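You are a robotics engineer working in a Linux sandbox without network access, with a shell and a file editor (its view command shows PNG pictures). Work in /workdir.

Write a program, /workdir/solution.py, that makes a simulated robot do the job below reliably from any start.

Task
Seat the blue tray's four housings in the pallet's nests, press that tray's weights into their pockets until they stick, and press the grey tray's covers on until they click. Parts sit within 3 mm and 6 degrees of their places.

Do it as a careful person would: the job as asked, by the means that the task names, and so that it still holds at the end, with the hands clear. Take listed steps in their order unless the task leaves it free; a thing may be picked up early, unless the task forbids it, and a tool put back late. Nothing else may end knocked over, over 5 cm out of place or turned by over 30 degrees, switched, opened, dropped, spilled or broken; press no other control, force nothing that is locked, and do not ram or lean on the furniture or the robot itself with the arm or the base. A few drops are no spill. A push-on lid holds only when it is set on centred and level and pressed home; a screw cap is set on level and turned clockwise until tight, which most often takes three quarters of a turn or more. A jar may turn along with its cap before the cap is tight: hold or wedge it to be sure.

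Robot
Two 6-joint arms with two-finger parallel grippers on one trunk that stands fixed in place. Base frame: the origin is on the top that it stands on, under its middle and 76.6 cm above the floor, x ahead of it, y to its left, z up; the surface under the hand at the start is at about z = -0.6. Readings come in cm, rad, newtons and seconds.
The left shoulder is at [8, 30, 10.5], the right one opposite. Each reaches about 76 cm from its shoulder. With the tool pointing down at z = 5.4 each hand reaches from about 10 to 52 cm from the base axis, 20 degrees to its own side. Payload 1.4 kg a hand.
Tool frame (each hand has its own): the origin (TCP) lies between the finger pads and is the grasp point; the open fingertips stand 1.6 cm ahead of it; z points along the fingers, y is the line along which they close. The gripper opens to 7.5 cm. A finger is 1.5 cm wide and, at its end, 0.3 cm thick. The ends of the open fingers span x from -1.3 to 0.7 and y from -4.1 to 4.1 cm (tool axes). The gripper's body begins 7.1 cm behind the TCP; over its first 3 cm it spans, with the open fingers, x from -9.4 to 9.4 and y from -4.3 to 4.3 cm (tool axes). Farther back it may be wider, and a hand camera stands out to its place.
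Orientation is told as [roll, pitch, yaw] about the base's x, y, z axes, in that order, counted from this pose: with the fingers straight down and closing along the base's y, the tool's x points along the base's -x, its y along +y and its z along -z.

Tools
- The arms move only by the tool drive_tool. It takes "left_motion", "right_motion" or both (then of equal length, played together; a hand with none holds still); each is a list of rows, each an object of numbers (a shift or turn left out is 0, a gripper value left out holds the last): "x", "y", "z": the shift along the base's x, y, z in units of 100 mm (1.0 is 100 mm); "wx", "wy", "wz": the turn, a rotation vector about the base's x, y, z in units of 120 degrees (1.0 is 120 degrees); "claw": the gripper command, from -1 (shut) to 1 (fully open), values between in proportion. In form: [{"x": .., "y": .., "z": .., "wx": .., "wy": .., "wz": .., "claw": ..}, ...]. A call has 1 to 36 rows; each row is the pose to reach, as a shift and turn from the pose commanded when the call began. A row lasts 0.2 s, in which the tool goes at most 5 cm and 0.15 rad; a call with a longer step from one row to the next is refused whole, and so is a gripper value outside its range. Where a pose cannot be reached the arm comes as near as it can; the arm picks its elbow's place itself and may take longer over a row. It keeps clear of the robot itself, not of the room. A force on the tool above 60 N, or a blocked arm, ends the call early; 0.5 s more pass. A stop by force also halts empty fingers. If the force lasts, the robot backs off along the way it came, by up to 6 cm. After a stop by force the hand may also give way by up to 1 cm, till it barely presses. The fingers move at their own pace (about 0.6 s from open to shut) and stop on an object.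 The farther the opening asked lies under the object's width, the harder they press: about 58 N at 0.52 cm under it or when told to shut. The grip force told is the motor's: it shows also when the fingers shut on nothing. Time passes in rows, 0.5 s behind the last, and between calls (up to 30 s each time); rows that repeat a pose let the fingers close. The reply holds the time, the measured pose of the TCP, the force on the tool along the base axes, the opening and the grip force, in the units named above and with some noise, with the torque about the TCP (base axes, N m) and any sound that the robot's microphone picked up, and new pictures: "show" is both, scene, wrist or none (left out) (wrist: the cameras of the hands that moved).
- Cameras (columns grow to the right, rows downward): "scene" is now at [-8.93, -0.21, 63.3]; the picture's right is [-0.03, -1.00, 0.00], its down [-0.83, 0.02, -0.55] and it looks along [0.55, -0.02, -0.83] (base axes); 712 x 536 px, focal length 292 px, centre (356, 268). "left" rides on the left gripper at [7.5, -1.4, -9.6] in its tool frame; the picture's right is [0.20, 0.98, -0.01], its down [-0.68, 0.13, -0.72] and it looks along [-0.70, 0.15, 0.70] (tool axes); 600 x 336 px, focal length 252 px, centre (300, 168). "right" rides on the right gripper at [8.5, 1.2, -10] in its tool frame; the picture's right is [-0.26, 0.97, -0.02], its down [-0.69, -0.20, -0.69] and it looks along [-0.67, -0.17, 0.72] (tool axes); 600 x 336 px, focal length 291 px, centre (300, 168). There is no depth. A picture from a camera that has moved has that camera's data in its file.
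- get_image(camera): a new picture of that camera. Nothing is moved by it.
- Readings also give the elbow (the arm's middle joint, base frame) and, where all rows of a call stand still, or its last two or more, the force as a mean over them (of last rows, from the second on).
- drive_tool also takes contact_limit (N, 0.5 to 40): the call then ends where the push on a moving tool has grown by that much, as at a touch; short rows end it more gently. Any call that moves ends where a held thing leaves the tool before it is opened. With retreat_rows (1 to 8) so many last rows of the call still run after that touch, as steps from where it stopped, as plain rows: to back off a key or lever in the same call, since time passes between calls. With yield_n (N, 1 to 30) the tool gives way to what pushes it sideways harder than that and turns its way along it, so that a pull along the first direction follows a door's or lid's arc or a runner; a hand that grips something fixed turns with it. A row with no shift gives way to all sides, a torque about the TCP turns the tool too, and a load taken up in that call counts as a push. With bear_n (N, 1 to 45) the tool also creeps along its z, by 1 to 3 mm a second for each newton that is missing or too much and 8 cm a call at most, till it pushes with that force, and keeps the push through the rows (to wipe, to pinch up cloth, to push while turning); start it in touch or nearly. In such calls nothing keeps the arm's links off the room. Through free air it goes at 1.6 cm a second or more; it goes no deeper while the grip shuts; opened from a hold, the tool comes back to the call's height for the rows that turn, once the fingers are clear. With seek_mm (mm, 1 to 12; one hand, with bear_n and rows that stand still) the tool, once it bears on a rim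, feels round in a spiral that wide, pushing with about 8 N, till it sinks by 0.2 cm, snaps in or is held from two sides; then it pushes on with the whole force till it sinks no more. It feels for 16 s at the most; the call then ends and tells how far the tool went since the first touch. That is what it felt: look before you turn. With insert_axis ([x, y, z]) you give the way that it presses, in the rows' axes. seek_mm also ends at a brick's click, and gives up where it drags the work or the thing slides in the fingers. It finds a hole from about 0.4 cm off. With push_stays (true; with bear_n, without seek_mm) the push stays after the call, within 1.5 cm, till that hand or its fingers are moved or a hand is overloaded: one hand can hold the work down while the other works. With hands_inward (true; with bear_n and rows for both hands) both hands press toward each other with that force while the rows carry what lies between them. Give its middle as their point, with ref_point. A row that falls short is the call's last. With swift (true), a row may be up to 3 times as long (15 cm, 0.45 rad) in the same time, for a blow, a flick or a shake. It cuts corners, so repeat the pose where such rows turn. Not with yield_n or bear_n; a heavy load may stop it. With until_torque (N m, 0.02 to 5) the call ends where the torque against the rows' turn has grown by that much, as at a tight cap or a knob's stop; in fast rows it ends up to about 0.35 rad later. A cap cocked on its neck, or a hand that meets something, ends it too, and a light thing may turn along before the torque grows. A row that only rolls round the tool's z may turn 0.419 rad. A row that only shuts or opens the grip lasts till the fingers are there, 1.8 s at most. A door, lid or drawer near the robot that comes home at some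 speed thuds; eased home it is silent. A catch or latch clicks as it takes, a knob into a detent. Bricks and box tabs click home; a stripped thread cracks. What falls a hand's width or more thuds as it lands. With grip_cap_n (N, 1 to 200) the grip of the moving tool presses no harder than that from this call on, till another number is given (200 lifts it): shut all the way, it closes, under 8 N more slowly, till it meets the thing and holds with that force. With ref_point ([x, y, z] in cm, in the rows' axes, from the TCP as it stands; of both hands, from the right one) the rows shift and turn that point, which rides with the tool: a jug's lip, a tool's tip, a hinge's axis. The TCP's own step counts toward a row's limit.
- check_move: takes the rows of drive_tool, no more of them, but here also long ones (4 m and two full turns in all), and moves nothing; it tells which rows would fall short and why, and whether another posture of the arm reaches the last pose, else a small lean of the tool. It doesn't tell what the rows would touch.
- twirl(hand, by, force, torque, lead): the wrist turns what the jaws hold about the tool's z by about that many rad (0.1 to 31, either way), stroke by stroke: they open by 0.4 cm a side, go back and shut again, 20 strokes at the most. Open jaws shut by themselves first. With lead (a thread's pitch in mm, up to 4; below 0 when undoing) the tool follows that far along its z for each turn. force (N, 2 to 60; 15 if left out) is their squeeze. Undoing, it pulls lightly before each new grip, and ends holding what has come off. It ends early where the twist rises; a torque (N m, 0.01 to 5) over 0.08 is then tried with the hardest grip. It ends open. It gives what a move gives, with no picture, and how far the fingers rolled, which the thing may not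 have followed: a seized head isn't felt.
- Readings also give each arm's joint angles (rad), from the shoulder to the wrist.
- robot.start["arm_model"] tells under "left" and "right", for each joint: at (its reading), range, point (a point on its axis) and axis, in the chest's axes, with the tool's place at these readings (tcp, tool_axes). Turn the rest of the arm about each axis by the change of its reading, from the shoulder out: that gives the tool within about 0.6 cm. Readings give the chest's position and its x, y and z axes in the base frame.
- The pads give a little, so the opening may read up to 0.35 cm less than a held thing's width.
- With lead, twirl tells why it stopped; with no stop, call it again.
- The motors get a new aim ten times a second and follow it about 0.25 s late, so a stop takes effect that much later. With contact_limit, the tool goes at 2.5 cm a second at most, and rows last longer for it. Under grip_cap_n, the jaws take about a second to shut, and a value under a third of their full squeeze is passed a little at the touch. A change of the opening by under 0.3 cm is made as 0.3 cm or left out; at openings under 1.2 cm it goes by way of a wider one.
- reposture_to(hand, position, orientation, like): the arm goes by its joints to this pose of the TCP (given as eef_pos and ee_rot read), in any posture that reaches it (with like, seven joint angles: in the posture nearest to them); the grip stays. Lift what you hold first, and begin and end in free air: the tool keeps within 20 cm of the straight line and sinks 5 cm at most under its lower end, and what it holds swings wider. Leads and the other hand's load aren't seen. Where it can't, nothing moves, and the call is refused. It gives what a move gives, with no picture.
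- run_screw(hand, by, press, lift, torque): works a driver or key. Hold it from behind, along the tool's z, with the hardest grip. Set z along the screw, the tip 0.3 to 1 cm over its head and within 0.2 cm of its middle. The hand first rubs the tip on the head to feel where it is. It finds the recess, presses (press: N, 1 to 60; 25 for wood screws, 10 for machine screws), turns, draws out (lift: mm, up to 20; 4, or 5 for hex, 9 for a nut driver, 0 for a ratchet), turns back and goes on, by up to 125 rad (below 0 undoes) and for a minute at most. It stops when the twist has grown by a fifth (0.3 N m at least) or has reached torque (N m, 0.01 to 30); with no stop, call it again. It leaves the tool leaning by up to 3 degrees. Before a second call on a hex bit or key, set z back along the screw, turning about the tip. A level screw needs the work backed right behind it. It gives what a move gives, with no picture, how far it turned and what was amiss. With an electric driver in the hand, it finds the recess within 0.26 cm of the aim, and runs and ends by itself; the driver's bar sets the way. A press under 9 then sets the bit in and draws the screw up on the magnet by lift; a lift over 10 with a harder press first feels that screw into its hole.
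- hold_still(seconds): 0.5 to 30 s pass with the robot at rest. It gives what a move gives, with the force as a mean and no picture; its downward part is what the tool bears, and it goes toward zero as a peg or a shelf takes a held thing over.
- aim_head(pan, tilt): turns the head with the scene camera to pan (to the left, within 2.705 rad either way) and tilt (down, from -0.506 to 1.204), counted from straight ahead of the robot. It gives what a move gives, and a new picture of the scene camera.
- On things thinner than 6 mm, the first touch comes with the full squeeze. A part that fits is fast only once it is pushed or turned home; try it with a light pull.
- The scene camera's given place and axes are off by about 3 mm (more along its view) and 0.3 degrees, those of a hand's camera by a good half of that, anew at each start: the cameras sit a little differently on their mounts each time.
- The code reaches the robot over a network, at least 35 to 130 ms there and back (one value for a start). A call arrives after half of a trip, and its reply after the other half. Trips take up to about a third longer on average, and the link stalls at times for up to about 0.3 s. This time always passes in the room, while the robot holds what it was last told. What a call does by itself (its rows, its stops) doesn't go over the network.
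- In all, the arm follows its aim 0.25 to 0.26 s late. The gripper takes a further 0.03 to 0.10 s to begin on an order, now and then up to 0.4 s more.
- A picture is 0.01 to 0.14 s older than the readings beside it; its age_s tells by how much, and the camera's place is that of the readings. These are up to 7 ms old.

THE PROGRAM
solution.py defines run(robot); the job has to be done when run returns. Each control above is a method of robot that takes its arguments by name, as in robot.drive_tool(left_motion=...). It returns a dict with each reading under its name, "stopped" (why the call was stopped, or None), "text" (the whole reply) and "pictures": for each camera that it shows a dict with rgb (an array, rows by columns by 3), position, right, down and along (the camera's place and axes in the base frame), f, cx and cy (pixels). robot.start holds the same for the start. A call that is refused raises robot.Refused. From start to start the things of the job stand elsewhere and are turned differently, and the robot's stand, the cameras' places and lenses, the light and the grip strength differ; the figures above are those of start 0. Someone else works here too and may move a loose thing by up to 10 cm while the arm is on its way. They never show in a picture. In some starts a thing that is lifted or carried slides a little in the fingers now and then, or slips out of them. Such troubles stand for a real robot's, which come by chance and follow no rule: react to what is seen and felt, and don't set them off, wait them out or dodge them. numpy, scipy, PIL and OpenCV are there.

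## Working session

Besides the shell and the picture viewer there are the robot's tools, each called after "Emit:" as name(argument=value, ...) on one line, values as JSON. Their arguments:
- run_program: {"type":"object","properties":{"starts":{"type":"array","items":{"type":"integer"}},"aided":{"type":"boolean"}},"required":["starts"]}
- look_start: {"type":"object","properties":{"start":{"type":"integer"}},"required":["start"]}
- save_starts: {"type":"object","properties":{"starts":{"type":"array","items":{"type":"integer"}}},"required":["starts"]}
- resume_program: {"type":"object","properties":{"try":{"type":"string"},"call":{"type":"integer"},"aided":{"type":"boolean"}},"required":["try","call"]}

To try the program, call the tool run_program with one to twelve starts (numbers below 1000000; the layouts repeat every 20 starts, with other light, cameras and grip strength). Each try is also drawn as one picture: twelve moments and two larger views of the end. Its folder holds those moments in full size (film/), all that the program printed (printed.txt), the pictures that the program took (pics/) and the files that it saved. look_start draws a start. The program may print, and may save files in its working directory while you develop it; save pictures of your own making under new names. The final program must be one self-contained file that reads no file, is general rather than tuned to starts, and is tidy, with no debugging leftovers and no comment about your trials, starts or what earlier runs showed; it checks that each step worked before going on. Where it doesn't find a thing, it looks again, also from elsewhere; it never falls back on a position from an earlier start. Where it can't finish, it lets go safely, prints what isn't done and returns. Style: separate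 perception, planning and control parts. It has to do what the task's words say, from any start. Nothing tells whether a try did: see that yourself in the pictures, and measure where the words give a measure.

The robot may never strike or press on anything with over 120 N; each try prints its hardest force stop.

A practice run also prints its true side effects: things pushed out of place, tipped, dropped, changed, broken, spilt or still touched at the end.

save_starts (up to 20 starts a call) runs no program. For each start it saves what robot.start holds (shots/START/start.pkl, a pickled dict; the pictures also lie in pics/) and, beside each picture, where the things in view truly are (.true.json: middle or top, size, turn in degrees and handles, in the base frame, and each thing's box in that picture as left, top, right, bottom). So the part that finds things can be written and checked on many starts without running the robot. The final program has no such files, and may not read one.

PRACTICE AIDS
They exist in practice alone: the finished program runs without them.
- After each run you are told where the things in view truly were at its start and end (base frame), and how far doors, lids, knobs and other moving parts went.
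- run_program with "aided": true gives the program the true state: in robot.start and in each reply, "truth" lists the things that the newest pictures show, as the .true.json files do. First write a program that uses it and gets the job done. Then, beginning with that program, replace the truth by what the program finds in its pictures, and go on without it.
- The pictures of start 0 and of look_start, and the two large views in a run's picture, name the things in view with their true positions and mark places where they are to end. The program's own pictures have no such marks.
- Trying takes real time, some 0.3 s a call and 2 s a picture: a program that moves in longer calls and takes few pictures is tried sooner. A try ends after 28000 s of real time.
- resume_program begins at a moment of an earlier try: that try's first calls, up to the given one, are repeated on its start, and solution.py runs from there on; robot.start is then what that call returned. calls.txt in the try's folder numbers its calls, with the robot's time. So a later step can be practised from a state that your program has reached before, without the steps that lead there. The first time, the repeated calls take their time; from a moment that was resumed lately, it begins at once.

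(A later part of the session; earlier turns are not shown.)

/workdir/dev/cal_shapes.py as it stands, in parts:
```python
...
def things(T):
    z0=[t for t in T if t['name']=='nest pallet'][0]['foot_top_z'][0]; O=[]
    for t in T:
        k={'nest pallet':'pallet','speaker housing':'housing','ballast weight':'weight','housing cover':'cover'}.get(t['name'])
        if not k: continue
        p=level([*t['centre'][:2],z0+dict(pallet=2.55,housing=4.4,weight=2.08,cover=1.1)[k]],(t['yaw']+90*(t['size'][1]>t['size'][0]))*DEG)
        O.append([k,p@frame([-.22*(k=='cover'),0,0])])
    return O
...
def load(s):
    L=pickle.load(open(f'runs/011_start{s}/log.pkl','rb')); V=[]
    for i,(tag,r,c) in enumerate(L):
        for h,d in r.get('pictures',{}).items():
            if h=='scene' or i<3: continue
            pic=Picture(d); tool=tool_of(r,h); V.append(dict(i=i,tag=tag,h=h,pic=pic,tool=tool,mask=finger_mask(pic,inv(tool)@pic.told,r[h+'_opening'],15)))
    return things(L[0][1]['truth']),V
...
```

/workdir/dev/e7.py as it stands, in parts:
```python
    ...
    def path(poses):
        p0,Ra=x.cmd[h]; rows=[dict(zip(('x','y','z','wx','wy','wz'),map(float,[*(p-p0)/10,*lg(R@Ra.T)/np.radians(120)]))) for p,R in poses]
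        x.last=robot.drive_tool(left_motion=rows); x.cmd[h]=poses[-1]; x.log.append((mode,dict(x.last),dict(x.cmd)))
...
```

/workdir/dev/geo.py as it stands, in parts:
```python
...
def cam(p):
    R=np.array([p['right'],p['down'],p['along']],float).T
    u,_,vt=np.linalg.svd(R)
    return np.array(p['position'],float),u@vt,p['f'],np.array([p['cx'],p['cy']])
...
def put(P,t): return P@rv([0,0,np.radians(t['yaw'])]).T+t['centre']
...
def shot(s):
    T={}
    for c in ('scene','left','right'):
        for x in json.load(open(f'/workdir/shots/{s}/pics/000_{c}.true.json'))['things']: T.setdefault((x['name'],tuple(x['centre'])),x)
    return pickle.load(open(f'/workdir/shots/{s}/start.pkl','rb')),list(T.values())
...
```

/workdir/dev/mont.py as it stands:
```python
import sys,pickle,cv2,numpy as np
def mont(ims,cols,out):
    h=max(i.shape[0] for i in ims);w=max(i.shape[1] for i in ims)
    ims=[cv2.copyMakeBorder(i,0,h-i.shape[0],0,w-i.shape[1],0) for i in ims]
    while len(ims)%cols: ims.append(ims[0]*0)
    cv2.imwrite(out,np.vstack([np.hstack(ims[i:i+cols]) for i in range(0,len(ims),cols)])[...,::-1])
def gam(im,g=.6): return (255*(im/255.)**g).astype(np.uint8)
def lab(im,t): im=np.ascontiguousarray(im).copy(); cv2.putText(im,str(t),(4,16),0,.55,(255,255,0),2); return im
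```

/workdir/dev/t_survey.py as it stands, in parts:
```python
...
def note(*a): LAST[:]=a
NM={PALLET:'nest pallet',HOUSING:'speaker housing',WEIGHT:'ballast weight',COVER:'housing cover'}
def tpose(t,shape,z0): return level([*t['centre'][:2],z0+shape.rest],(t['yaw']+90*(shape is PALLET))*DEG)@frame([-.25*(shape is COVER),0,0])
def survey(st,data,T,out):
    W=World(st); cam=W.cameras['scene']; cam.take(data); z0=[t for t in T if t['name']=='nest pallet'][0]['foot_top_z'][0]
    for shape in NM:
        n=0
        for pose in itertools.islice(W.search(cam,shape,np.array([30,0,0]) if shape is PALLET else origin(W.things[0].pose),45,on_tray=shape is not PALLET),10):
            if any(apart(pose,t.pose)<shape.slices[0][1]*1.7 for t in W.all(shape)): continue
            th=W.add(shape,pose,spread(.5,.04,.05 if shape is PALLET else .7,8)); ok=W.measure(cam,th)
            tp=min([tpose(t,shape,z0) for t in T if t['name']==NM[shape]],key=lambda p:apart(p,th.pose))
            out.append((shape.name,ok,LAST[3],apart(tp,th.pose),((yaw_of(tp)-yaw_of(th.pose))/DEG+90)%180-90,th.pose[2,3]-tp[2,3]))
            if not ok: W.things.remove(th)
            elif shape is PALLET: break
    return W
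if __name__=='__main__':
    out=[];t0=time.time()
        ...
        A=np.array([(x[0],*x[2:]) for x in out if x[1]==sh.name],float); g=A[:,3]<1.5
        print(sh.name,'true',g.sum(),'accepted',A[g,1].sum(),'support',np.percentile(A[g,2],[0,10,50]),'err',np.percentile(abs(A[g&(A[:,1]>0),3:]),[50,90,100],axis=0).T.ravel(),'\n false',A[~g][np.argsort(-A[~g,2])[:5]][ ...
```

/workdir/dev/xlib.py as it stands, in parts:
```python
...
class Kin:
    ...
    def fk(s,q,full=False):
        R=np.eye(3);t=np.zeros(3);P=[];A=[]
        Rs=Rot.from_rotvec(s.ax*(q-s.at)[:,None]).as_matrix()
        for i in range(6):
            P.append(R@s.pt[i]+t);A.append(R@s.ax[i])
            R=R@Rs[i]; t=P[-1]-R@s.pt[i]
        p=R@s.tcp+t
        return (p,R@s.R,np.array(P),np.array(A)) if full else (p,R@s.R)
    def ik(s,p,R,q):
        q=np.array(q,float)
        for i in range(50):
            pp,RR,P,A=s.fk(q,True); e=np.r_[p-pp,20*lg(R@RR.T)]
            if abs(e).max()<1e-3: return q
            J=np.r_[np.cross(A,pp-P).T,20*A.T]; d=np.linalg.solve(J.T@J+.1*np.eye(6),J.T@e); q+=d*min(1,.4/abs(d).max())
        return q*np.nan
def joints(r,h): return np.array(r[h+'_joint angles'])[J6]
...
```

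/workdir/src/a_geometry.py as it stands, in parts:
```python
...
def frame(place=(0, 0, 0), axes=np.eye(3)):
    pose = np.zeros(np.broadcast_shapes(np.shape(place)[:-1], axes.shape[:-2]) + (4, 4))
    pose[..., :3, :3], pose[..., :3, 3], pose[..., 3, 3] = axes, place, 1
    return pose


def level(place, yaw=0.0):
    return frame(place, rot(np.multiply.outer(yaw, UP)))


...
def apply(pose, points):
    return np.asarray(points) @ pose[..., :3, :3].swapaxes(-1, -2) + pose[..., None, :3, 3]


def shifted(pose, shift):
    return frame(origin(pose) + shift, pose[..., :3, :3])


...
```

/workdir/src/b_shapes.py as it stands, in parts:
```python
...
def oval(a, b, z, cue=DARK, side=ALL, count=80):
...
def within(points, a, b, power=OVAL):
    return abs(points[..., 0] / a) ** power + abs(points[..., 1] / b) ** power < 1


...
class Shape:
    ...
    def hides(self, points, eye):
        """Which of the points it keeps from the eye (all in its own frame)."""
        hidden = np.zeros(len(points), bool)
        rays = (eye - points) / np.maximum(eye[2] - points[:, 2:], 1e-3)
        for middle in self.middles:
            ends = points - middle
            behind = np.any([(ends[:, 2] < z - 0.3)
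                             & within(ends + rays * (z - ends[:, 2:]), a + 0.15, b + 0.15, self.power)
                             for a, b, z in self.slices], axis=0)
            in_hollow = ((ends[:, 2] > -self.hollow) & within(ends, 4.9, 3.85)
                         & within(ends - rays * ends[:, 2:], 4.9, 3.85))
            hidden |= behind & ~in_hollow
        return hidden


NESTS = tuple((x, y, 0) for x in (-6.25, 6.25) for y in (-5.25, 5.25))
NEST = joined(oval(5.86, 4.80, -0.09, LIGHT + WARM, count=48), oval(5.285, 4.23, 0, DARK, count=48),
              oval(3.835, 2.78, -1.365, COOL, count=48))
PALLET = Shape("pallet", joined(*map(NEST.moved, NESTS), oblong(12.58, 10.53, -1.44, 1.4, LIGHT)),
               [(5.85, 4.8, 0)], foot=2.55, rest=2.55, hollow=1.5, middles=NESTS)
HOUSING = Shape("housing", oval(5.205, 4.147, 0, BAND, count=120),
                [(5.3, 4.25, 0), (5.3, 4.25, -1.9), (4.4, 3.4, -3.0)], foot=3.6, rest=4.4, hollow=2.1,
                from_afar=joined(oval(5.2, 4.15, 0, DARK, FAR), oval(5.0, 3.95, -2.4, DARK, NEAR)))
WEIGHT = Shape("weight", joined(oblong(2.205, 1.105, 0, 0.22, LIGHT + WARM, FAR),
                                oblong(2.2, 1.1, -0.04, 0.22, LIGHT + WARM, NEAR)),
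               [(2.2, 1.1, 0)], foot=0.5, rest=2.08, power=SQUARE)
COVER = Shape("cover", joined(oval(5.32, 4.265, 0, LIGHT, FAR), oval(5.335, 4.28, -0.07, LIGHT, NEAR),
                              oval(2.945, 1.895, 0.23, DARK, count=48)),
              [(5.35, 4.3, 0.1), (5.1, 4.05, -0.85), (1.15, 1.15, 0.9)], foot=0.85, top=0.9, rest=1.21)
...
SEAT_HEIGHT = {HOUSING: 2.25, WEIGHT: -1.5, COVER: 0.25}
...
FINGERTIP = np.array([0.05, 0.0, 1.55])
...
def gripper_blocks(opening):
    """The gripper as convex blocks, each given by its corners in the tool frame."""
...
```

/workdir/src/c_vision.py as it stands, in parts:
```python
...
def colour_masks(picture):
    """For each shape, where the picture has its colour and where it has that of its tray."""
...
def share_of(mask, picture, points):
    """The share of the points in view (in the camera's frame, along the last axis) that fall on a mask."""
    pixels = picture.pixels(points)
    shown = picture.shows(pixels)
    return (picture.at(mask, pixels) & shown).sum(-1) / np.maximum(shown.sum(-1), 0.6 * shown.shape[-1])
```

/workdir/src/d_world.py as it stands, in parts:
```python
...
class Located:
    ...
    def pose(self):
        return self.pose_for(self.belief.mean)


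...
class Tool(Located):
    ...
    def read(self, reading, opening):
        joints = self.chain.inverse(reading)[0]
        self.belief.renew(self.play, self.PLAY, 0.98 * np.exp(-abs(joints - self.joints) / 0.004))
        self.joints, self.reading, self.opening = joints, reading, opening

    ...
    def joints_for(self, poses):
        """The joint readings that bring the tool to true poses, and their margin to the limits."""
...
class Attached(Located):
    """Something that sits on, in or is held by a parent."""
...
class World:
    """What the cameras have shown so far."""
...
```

```bash
cd /workdir; sed -i 's/oval(5.0, 3.95, -2.4, DARK, NEAR)/oval(5.05, 4.0, -1.8, DARK, NEAR)/' src/b_shapes.py
python3 - <<'E'
s=open('dev/t_survey.py').read()
s=s.replace("th.pose[2,3]-tp[2,3]))","th.pose[2,3]-tp[2,3],0 if shape is PALLET else share_of(tray[shape],cam.picture,apply(inv(cam.pose)@th.pose,oval(shape.slices[0][0]+1.,shape.slices[0][1]+1.,-.6*shape.foot).points))))").replace("    for shape in NM:\n        n=0","    own,tray=colour_masks(cam.picture)\n    for shape in NM:\n        n=0")
s=s.replace("'\\n false',A[~g][np.argsort(-A[~g,2])[:5]][:,[0,2,3]].round(2).tolist())","'ring',np.percentile(A[g,-1],[0,3,10,50]),'\\n false',A[~g][np.argsort(-A[~g,-1]*A[~g,1])[:8]][:,[0,2,3,6]].round(2).tolist())")
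open('dev/t_survey.py','w').write(s)
E
export OMP_NUM_THREADS=1; python3 dev/t_survey.py
```

```text
201.2465763092041
pallet true 40 accepted 40.0 support [0.909 0.945 0.97 ] err [0.432 0.92  1.019 0.289 0.574 0.85  0.327 0.642 0.855 0.    0.    0.   ] ring [0. 0. 0. 0.] 
 false []
housing true 151 accepted 149.0 support [0.506 0.763 0.95 ] err [ 0.391  0.892  1.342  2.199  5.782 41.402  0.335  0.615  0.88   0.613  0.812  0.912] ring [0.275 0.388 0.45  0.613] 
 false [[22.0, 0.64, 1.71, 0.57], [2.0, 0.72, 1.83, 0.4]]
weight true 152 accepted 151.0 support [0.633 0.835 1.   ] err [ 0.464  0.95   1.206  0.656  1.962 10.636  0.339  0.623  0.837  0.738  0.838  1.   ] ring [0.287 0.463 0.55  0.738] 
 false [[38.0, 0.92, 31.1, 0.41], [14.0, 0.67, 17.94, 0.39], [0.0, 0.82, 9.17, 0.38], [11.0, 0.72, 10.66, 0.36], [14.0, 0.77, 16.3, 0.36], [34.0, 0.73, 12.81, 0.36], [31.0, 0.68, 13.13, 0.36], [5.0, 0.63, 13.34, 0.36]]
cover true 153 accepted 148.0 support [0.414 0.838 0.922] err [0.595 0.975 1.36  0.551 1.392 2.305 0.326 0.672 0.803 0.9   1.    1.   ] ring [0.688 0.769 0.815 0.9  ] 
 false [[0.0, 0.61, 21.82, 1.0], [4.0, 0.98, 49.36, 1.0], [37.0, 0.62, 22.44, 1.0], [36.0, 0.81, 53.77, 1.0], [33.0, 0.63, 18.86, 1.0], [1.0, 0.92, 52.09, 0.99], [36.0, 0.67, 37.18, 0.96], [32.0, 0.96, 49.46, 0.96]]
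```

```bash
cd /workdir; cat > /tmp/a.py <<'E'
import sys; sys.path.insert(0,'/workdir/dev')
from xlib import *
np.set_printoptions(precision=2)
for f,h in (('008_start0','left'),('007_start0','left'),('009_start0','right'),('012_start7','left'),('012_start14','left')):
    L=pickle.load(open(f'runs/{f}/log.pkl','rb')); st=pickle.load(open('shots/0/start.pkl','rb')); K=Kin(st,h); D=[]
    for tag,r,c in L:
        if h+'_eef_pos' not in r or r['stopped']: continue
        p,R=pose(r,h); q=K.ik(p,R,joints(r,h)); qc=K.ik(*c[h],q); _,_,P,A=K.fk(q,True); F=np.array(r[h+'_contact_force'])
        D.append([qc-q,-(np.cross(A,p-P)/100@F+A@r[h+'_torque'])])
        if F[2]>6 and f[2]=='8': print('F',F,r[h+'_torque'],'lag',(qc-q)*1e3,'tau',D[-1][1],'p',p,r.get('heard'))
    D=np.array(D); D=D[np.isfinite(D).all((1,2))]; print(f,np.array([np.polyfit(D[:,0,j],D[:,1,j],1)[0] for j in range(6)]),np.array([np.corrcoef(D[:,0,j],D[:,1,j])[0,1] for j in range(6)]))
print(K.pt,K.ax,K.tcp,K.rng.T)
E
python3 /tmp/a.py
```

```text
 ** On entry to DLASCL parameter number  4 had an illegal value
numpy/lib/_polynomial_impl.py:674: RuntimeWarning: invalid value encountered in divide
  lhs /= scale
Traceback (most recent call last):
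  File "/tmp/a.py", line 11, in <module>
    D=np.array(D); D=D[np.isfinite(D).all((1,2))]; print(f,np.array([np.polyfit(D[:,0,j],D[:,1,j],1)[0] for j in range(6)]),np.array([np.corrcoef(D[:,0,j],D[:,1,j])[0,1] for j in range(6)]))
                                                                     ~~~~~~~~~~^^^^^^^^^^^^^^^^^^^^^
numpy.linalg.LinAlgError: SVD did not converge in Linear Least Squares
```

```bash
cd /workdir; sed -i "s/('008_start0','left'),//; s/f\[2\]=='8'/f[2]=='7'/" /tmp/a.py; python3 /tmp/a.py
```

```text
F [ 0.2 -0.9  7.5] [-0.04, -0.1, -0.03] lag [ -3.13  10.69   8.45 -23.75  -0.68   3.  ] tau [-0.13  2.37  2.16  0.28  0.1  -0.02] p [23.01  3.24  4.68] None
F [ 3.   0.1 14. ] [0.06, -0.01, 0.03] lag [ -2.23  18.65  10.74 -32.63  -4.3  -14.07] tau [ 0.85  4.18  3.58  0.06  0.07 -0.04] p [22.82  3.26  4.47] None
F [ 2.4  0.9 20.3] [0.1, -0.04, 0.01] lag [  0.82  24.69  13.16 -41.5    5.97 -11.99] tau [ 0.8   5.96  4.62 -0.34  0.29  0.01] p [22.82  3.28  4.36] None
F [ 2.1  1.9 25.1] [0.08, -0.13, 0.08] lag [  3.26  28.5   16.56 -55.75  13.36  -5.47] tau [ 0.96  7.34  5.37 -0.66  0.37 -0.01] p [22.77  3.41  4.21] None
F [ 2.3  2.6 27.5] [0.12, -0.12, 0.03] lag [  2.27  29.99  18.42 -68.75  15.59  -6.29] tau [ 1.08  7.96  5.63 -0.92  0.36  0.08] p [22.71  3.45  3.94] None
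F [ 1.6  4.  33. ] [0.03, -0.22, 0.06] lag [  2.54  34.02  20.29 -81.08  16.23  -3.87] tau [ 1.15  9.59  6.37 -1.36  0.5   0.12] p [22.76  3.49  3.74] snap
F [ 0.9  5.3 40. ] [0.05, -0.24, 0.01] lag [  2.84  42.68  20.74 -93.99  22.05  -1.41] tau [ 1.13 11.51  7.32 -1.96  0.74  0.24] p [22.7   3.47  3.67] None
F [ 3.5  5.7 47.5] [0.05, -0.3, 0.05] lag [   2.46   46.67   26.8  -112.07   25.19   -0.48] tau [ 1.93 13.83  9.26 -1.92  0.65  0.21] p [22.71  3.45  3.59] None
007_start0 [  3.66 284.7  275.23  12.95  10.2    5.55] [0.03 0.9  0.73 0.44 0.54 0.44]
009_start0 [156.09 255.46 265.79   2.84   3.9    0.69] [0.58 0.78 0.73 0.04 0.17 0.03]
012_start7 [  4.36  -4.6   36.54 -21.72   4.09   4.55] [ 0.06 -0.07  0.29 -0.26  0.18  0.49]
012_start14 [  8.38  -8.41  60.93 -37.98   0.51   5.3 ] [ 0.1  -0.12  0.37 -0.37  0.02  0.54]
[[ 6.   30.01  6.41]
 [ 8.   30.   10.5 ]
 [19.09 29.94 34.46]
 [44.18 29.81 37.06]
 [48.18 29.79 29.68]
 [44.25 29.77 26.13]] [[ 0.    0.   -1.  ]
 [ 0.01  1.    0.  ]
 [ 0.01  1.    0.  ]
 [ 0.01  1.    0.  ]
 [ 1.   -0.01  0.01]
 [-0.01  0.01  1.  ]] [39.94 29.61 13.  ] [[-2.58 -1.54  0.03 -1.54  0.03 -2.06]
 [ 3.02  2.06  3.05  1.54  3.11  2.06]]
```

```bash
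cd /workdir; cat > src/e_planning.py <<'E'
# =============================================================================
# Planning: grasps, pairings and routes
# =============================================================================

FINGERS_DOWN = np.diag([-1.0, 1.0, -1.0])
HALF_TURNS = level((0, 0, 0), np.array([0, np.pi]))
NO_WAY = 1000.0
LEANS = (0, 6, -6, 12, -12, 18, -18, 24, -24)


def tool_pose(tip, yaw, lean=0):
    """The tool with its fingertips at a point, turned about the vertical and leaning about its closing line."""
    return frame(tip, rot(UP * yaw * DEG) @ rot([0, -lean * DEG, 0]) @ FINGERS_DOWN) @ frame(-FINGERTIP)


@dataclass
class Grasp:
    pose: np.ndarray            # of the tool, in the part's frame
    width: float
    opening: float              # on the way in and out
    cost: float


def grasps_from(options):
    return [Grasp(tool_pose(tip, yaw, lean), width, opening, cost + (lean / 10) ** 2)
            for tip, yaw, width, opening, cost in options for lean in LEANS]


GRASPS = {
    HOUSING: grasps_from([((0, y, -1.5), yaw, 0.35, 2.2, 0) for y in (-4.1, 4.1) for yaw in (0, 180)]),
    WEIGHT: grasps_from([((0, 0, -0.32), yaw, 2.2, 3.1, 0) for yaw in (0, 180)]
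                        + [((0, 0, -0.32), yaw, 4.4, 5.3, 2) for yaw in (90, -90)]),
    COVER: grasps_from([((0, 0, 0.25), yaw, 2.25, 3.2, 0) for yaw in range(0, 360, 15)]),
}
PRESSES = grasps_from([((0, 0, 0), yaw, 0, 0, 0) for yaw in range(0, 360, 15)])


class Planner:
    def __init__(self, world):
        self.world = world
        self.leaflet = None

    def keep_clear_behind(self, pallet):
        """The leaflet leans backward behind the pallet and the covers: the hands stay out of that wedge."""
        self.leaflet = pallet.pose @ frame((13.5, 13.0, -PALLET.foot), rot([0, 35 * DEG, 0]))

    def fouls(self, poses, opening):
        """For each tool pose, whether the gripper would come near the leaflet."""
        if self.leaflet is None:
            return np.zeros(len(poses), bool)
        corners = np.r_[gripper_blocks(opening).reshape(-1, 3), [(11, -4, -9), (11, 4, -9)]]
        x, y, _ = np.moveaxis(apply(inv(self.leaflet) @ poses, corners), -1, 0)
        return ((x > 0) & (y < 0) & (y > -50)).any(-1)

    def crowding(self, poses, openings, ignored):
        """For each tool pose, how much of the fingers would lie in or close to other things (0 to 1)."""
        points = np.array([[(x, side * (opening / 2 + out), z) for side in (-1, 1)
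                            for z, far, out in ((1.55, -0.45, 0.26), (0.2, -1.6, 0.5), (-1.2, -2.9, 0.75), (-3, -4, 1.5))
                            for x in (far, 0.7)] for opening in openings])
        points = apply(poses, points)
        hits = np.zeros(len(poses))
        for thing in self.world.things:
            if thing not in ignored:
                local = apply(inv(thing.pose), points)
                hits += np.mean([thing.shape.contains(local, gap).any(-1) for gap in (-0.5, -0.2, 0, 0.2)], axis=0)
        return hits

    def costs(self, tool, place, grasps, ignored):
        """How awkward each grasp is on a part at that place."""
        poses = place @ np.array([grasp.pose for grasp in grasps])
        joints, margin = tool.joints_for(shifted(poses, UP))
        cost = (np.maximum(0.2 - margin, 0) * 10) ** 2 + 0.2 * joints[:, 5] ** 2
        cost += 8 * self.crowding(poses, [grasp.opening for grasp in grasps], ignored) + 15 * self.fouls(poses, 3)
        return np.where(margin > 0.03, cost, NO_WAY)

    def best_grasp(self, tool, part, seat=None):
        """The cost, grasp and half turn with which a tool best takes a part, and brings it to a seat."""
        grasps = GRASPS[part.shape]
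        cost = self.costs(tool, part.pose, grasps, [part]) + [[grasp.cost for grasp in grasps]]
        if seat is not None:
            cost = cost + [self.costs(tool, seat.pose @ turn, grasps, [part]) for turn in HALF_TURNS]
        turn, best = np.unravel_index(cost.argmin(), cost.shape)
        return cost.min(), grasps[best], HALF_TURNS[turn]


E
python3 - <<'E'
s=open('/workdir/src/b_shapes.py').read()
s=s.replace("        return hidden\n",'''        return hidden

    def contains(self, points, gap):
        """Which of the points lie in its body or within a gap of its sides."""
        (a, b, z), inside = self.slices[0], False
        for middle in self.middles:
            ends = points - middle
            in_hollow = (ends[..., 2] > -self.hollow) & within(ends, a - 0.5 - gap, b - 0.5 - gap)
            inside = inside | (within(ends, a + gap, b + gap, self.power) & (ends[..., 2] < z) & ~in_hollow)
        return inside
''')
open('/workdir/src/b_shapes.py','w').write(s)
E
cat > /tmp/a.py <<'E'
exec(open('dev/t_survey.py').read().split("if __name__")[0]); exec(open('src/e_planning.py').read())
for s in range(20):
  st,T=geo.shot(s); o=[]; t0=time.time()
  for off in (0,-.08):
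    W=World(st); z0=[t for t in T if t['name']=='nest pallet'][0]['foot_top_z'][0]
    for sh in NM:
        for t in T:
            if t['name']==NM[sh]: W.add(sh,tpose(t,sh,z0),NUDGED)
    for t in W.tools.values(): W.belief.mean[t.offset[3]]=off
    P=Planner(W); pal=W.things[0]; P.keep_clear_behind(pal)
    for sh in (HOUSING,WEIGHT,COVER):
        parts=W.all(sh); seats=[Attached(W.belief,pal,frame(np.add(n,UP*(2.25+SEAT_HEIGHT[sh]*(sh is not HOUSING)))),CREEP) for n in NESTS]
        G=GRASPS[sh]; gc=np.array([g.cost for g in G])
        C=np.array([(np.array([P.costs(t,p.pose,G,[p]) for p in parts])[:,None]+gc+np.array([np.min([P.costs(t,se.pose@h,G,[]) for h in HALF_TURNS],0) for se in seats])) for t in W.tools.values()])
        M=C.min((0,3)); pm=min(itertools.permutations(range(4),len(parts)),key=lambda p:M[range(len(parts)),p].sum())
        txt=[]
        for i,j in enumerate(pm):
            a,g=np.unravel_index(C[:,i,j].argmin(),(2,len(G))); txt.append(f"{'LR'[a]}{abs(LEANS[g%9])}{'x' if sh is WEIGHT and g>=18 else ''}:{M[i,j]:.0f}")
        o.append(' '.join(txt).ljust(27))
        if sh is HOUSING:
            for p,se in zip(parts,seats): p.put(pal,se.pose,CREEP)
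  print(s,' | '.join(o))
print(time.time()-t0)
E
export OMP_NUM_THREADS=1; python3 /tmp/a.py
```

```text
0 L0:0 L0:0 L0:0 L0:0         | L6x:3 L6:1 L0:0 L0:0        | R0:0 R0:0 R0:0 R0:1         | L0:0 L0:0 L0:0 L6:1         | L6x:3 L12:2 L0:1 L0:0       | R6:1 R0:0 R0:0 R0:0        
1 L6:0 L0:0 L0:0 L0:0         | L0x:3 L6:1 L6:1 L6:0        | R0:0 R0:0 R0:0 R0:1         | L0:0 L0:0 L6:1 L0:0         | L12:17 L12:2 L12:2 L12:2    | R0:0 R0:0 R0:0 R6:1        
2 L0:0 L0:0 L0:0 L0:0         | L0:0 L0:0 L0:0 L0:0         | R6:0 R0:0 L0:1 R0:0         | L6:0 L0:0 L0:0 L0:0         | L6:1 L6:0 L6:0 L6:0         | R6:1 R6:0 L12:2 R0:0       
3 R0:0 L6:1 R0:0 R12:1        | R6x:3 R18:3 R24x:8 L18:4    | R0:0 R0:0 R0:0 R0:0         | R0:0 L12:2 R0:0 R12:2       | R18:3 R18:3 R0:1000 L18:5   | R0:0 R0:0 R0:0 R0:0        
4 R6:0 L0:0 L0:0 L0:0         | L18x:6 L6:1 L0:0 L6:0       | R0:0 R0:0 R0:0 R0:0         | R6:1 L6:1 L0:0 L6:0         | L24x:8 L12:2 L6:1 L6:1      | R6:0 R0:0 R0:0 R0:0        
5 L6:0 L0:0 L0:0 L0:0         | L12:2 L6:1 L6:1 L6:0        | R0:0 R6:0 R12:3 R0:0        | L0:0 L0:0 L12:2 L0:0        | L12:2 L12:2 L12:2 L12:3     | R0:0 R12:1 L18:3 R6:1      
6 L6:1 L0:0 L0:0 L0:0         | L12:2 L6:1 L6:1 L6:0        | R0:0 R0:1 R0:0 R0:0         | L0:0 L0:0 L12:2 L0:0        | L18:3 L12:2 L12:2 L12:2     | R0:0 R0:0 R0:0 R12:1       
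7 L0:0 L0:0 L0:0 L0:0         | L0x:3 L6:0 L6:1 L12:1       | R6:1 R6:1 L6:0 R0:0         | L0:0 L0:0 L0:0 L6:0         | L12:17 L12:2 L12:2 L12:2    | R0:0 R12:1 L6:0 R12:1      
8 L0:0 L0:0 L0:0 L0:0         | L0x:2 L6:0 L6:0 L12:2       | R6:1 R6:1 L0:0 R0:0         | L0:0 L0:0 L0:0 L6:0         | L6x:4 L12:2 L12:2 L18:3     | R0:0 R12:2 L6:0 R12:3      
9 L0:0 L0:0 L0:0 L0:0         | L6x:3 L0:0 L0:0 L0:0        | R0:0 R0:1 L6:0 R6:1         | L0:0 L0:0 L0:0 L6:0         | L6x:3 L6:1 L6:0 L6:1        | R12:1 R0:0 L0:1 R12:3      
10 R0:0 L6:0 L0:1 L0:0         | R0:1000 L12:2 L12:2 L12:2   | R0:0 R0:0 R0:0 R0:0         | R0:1 L12:2 L6:1 L0:0        | R0:1000 L18:3 L18:3 L18:3   | R0:0 R6:1 R0:0 R0:0        
11 R0:0 L0:0 L0:0 L0:0         | L12x:5 L18:4 L6:1 L0:0      | R0:0 R0:0 R0:0 R0:0         | R0:0 L0:0 L0:0 L0:0         | L18x:21 L12:2 L6:1 L6:1     | R0:0 R0:0 R0:0 R0:0        
12 L0:0 L0:0 L0:0 L0:0         | L0x:3 L0:0 L6:1 L0:0        | R0:0 R0:0 R6:1 R0:0         | L0:0 L6:0 L0:0 L0:0         | L0x:3 L0:0 L6:1 L0:0        | R0:0 R6:0 R0:0 R6:2        
13 L0:0 L0:0 L0:0 L0:0         | L6:0 L6:0 L6:0              | R6:1 R0:1 L0:0 R0:0         | L0:0 L0:0 L0:0 L6:0         | L6:1 L6:1 L6:1              | R0:0 R6:2 L6:0 R12:1       
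14 L0:0 L0:0 L0:0 L6:0         | L0x:3 L6:1 L6:1 L12:1       | R6:0 R0:1 L0:0 R0:0         | L0:0 L0:0 L0:0 L6:0         | L18:3 L12:2 L12:2 L18:3     | R0:0 R6:1 L6:0 R6:1        
15 L0:0 L0:0 L0:0 L0:0         | L6:0 L0:0 L0:0 L0:0         | R0:1 R0:1 L0:1 R0:0         | L6:0 L0:0 L0:0 L0:0         | L6:1 L6:0 L6:0 L6:1         | R0:0 R12:1 L12:2 R6:1      
16 L0:0 L0:0 L0:0 L0:0         | L0x:3 L0:0 L0:0 L0:0        | R6:0 R6:0 L0:0 R0:0         | L6:0 L0:0 L0:0 L0:0         | L0x:3 L6:0 L6:1 L6:0        | R6:1 R0:0 L0:1 R6:1        
17 L6:1 L0:0 L0:0 L0:0         | L0x:2 L0:0 L0:0 L6:1        | R0:0 R0:0 L0:1 R0:0         | L6:1 L0:0 L0:0 L0:0         | L18:3 L6:1 L6:0 L6:0        | R6:0 R6:0 L12:1 R0:0       
18 L0:0 L0:0 L0:0 L6:0         | L0:0 L0:0 L12:2 L0:0        | R0:0 R6:1 R0:0 R0:0         | L0:0 L0:0 L0:1 L12:2        | L6:1 L6:0 L0:0 L18:3        | R0:0 R12:1 R0:0 R0:0       
19 R0:0 L0:0 L0:1 L6:1         | L12:18 L24x:8 L6:1 L6:1     | R0:0 R0:0 R0:0 R0:0         | R0:1 L6:2 L0:0 L6:1         | R0:1000 L18:5 L12:2 L12:2   | R0:1 R0:0 R0:0 R0:0        
1.8685200214385986
```

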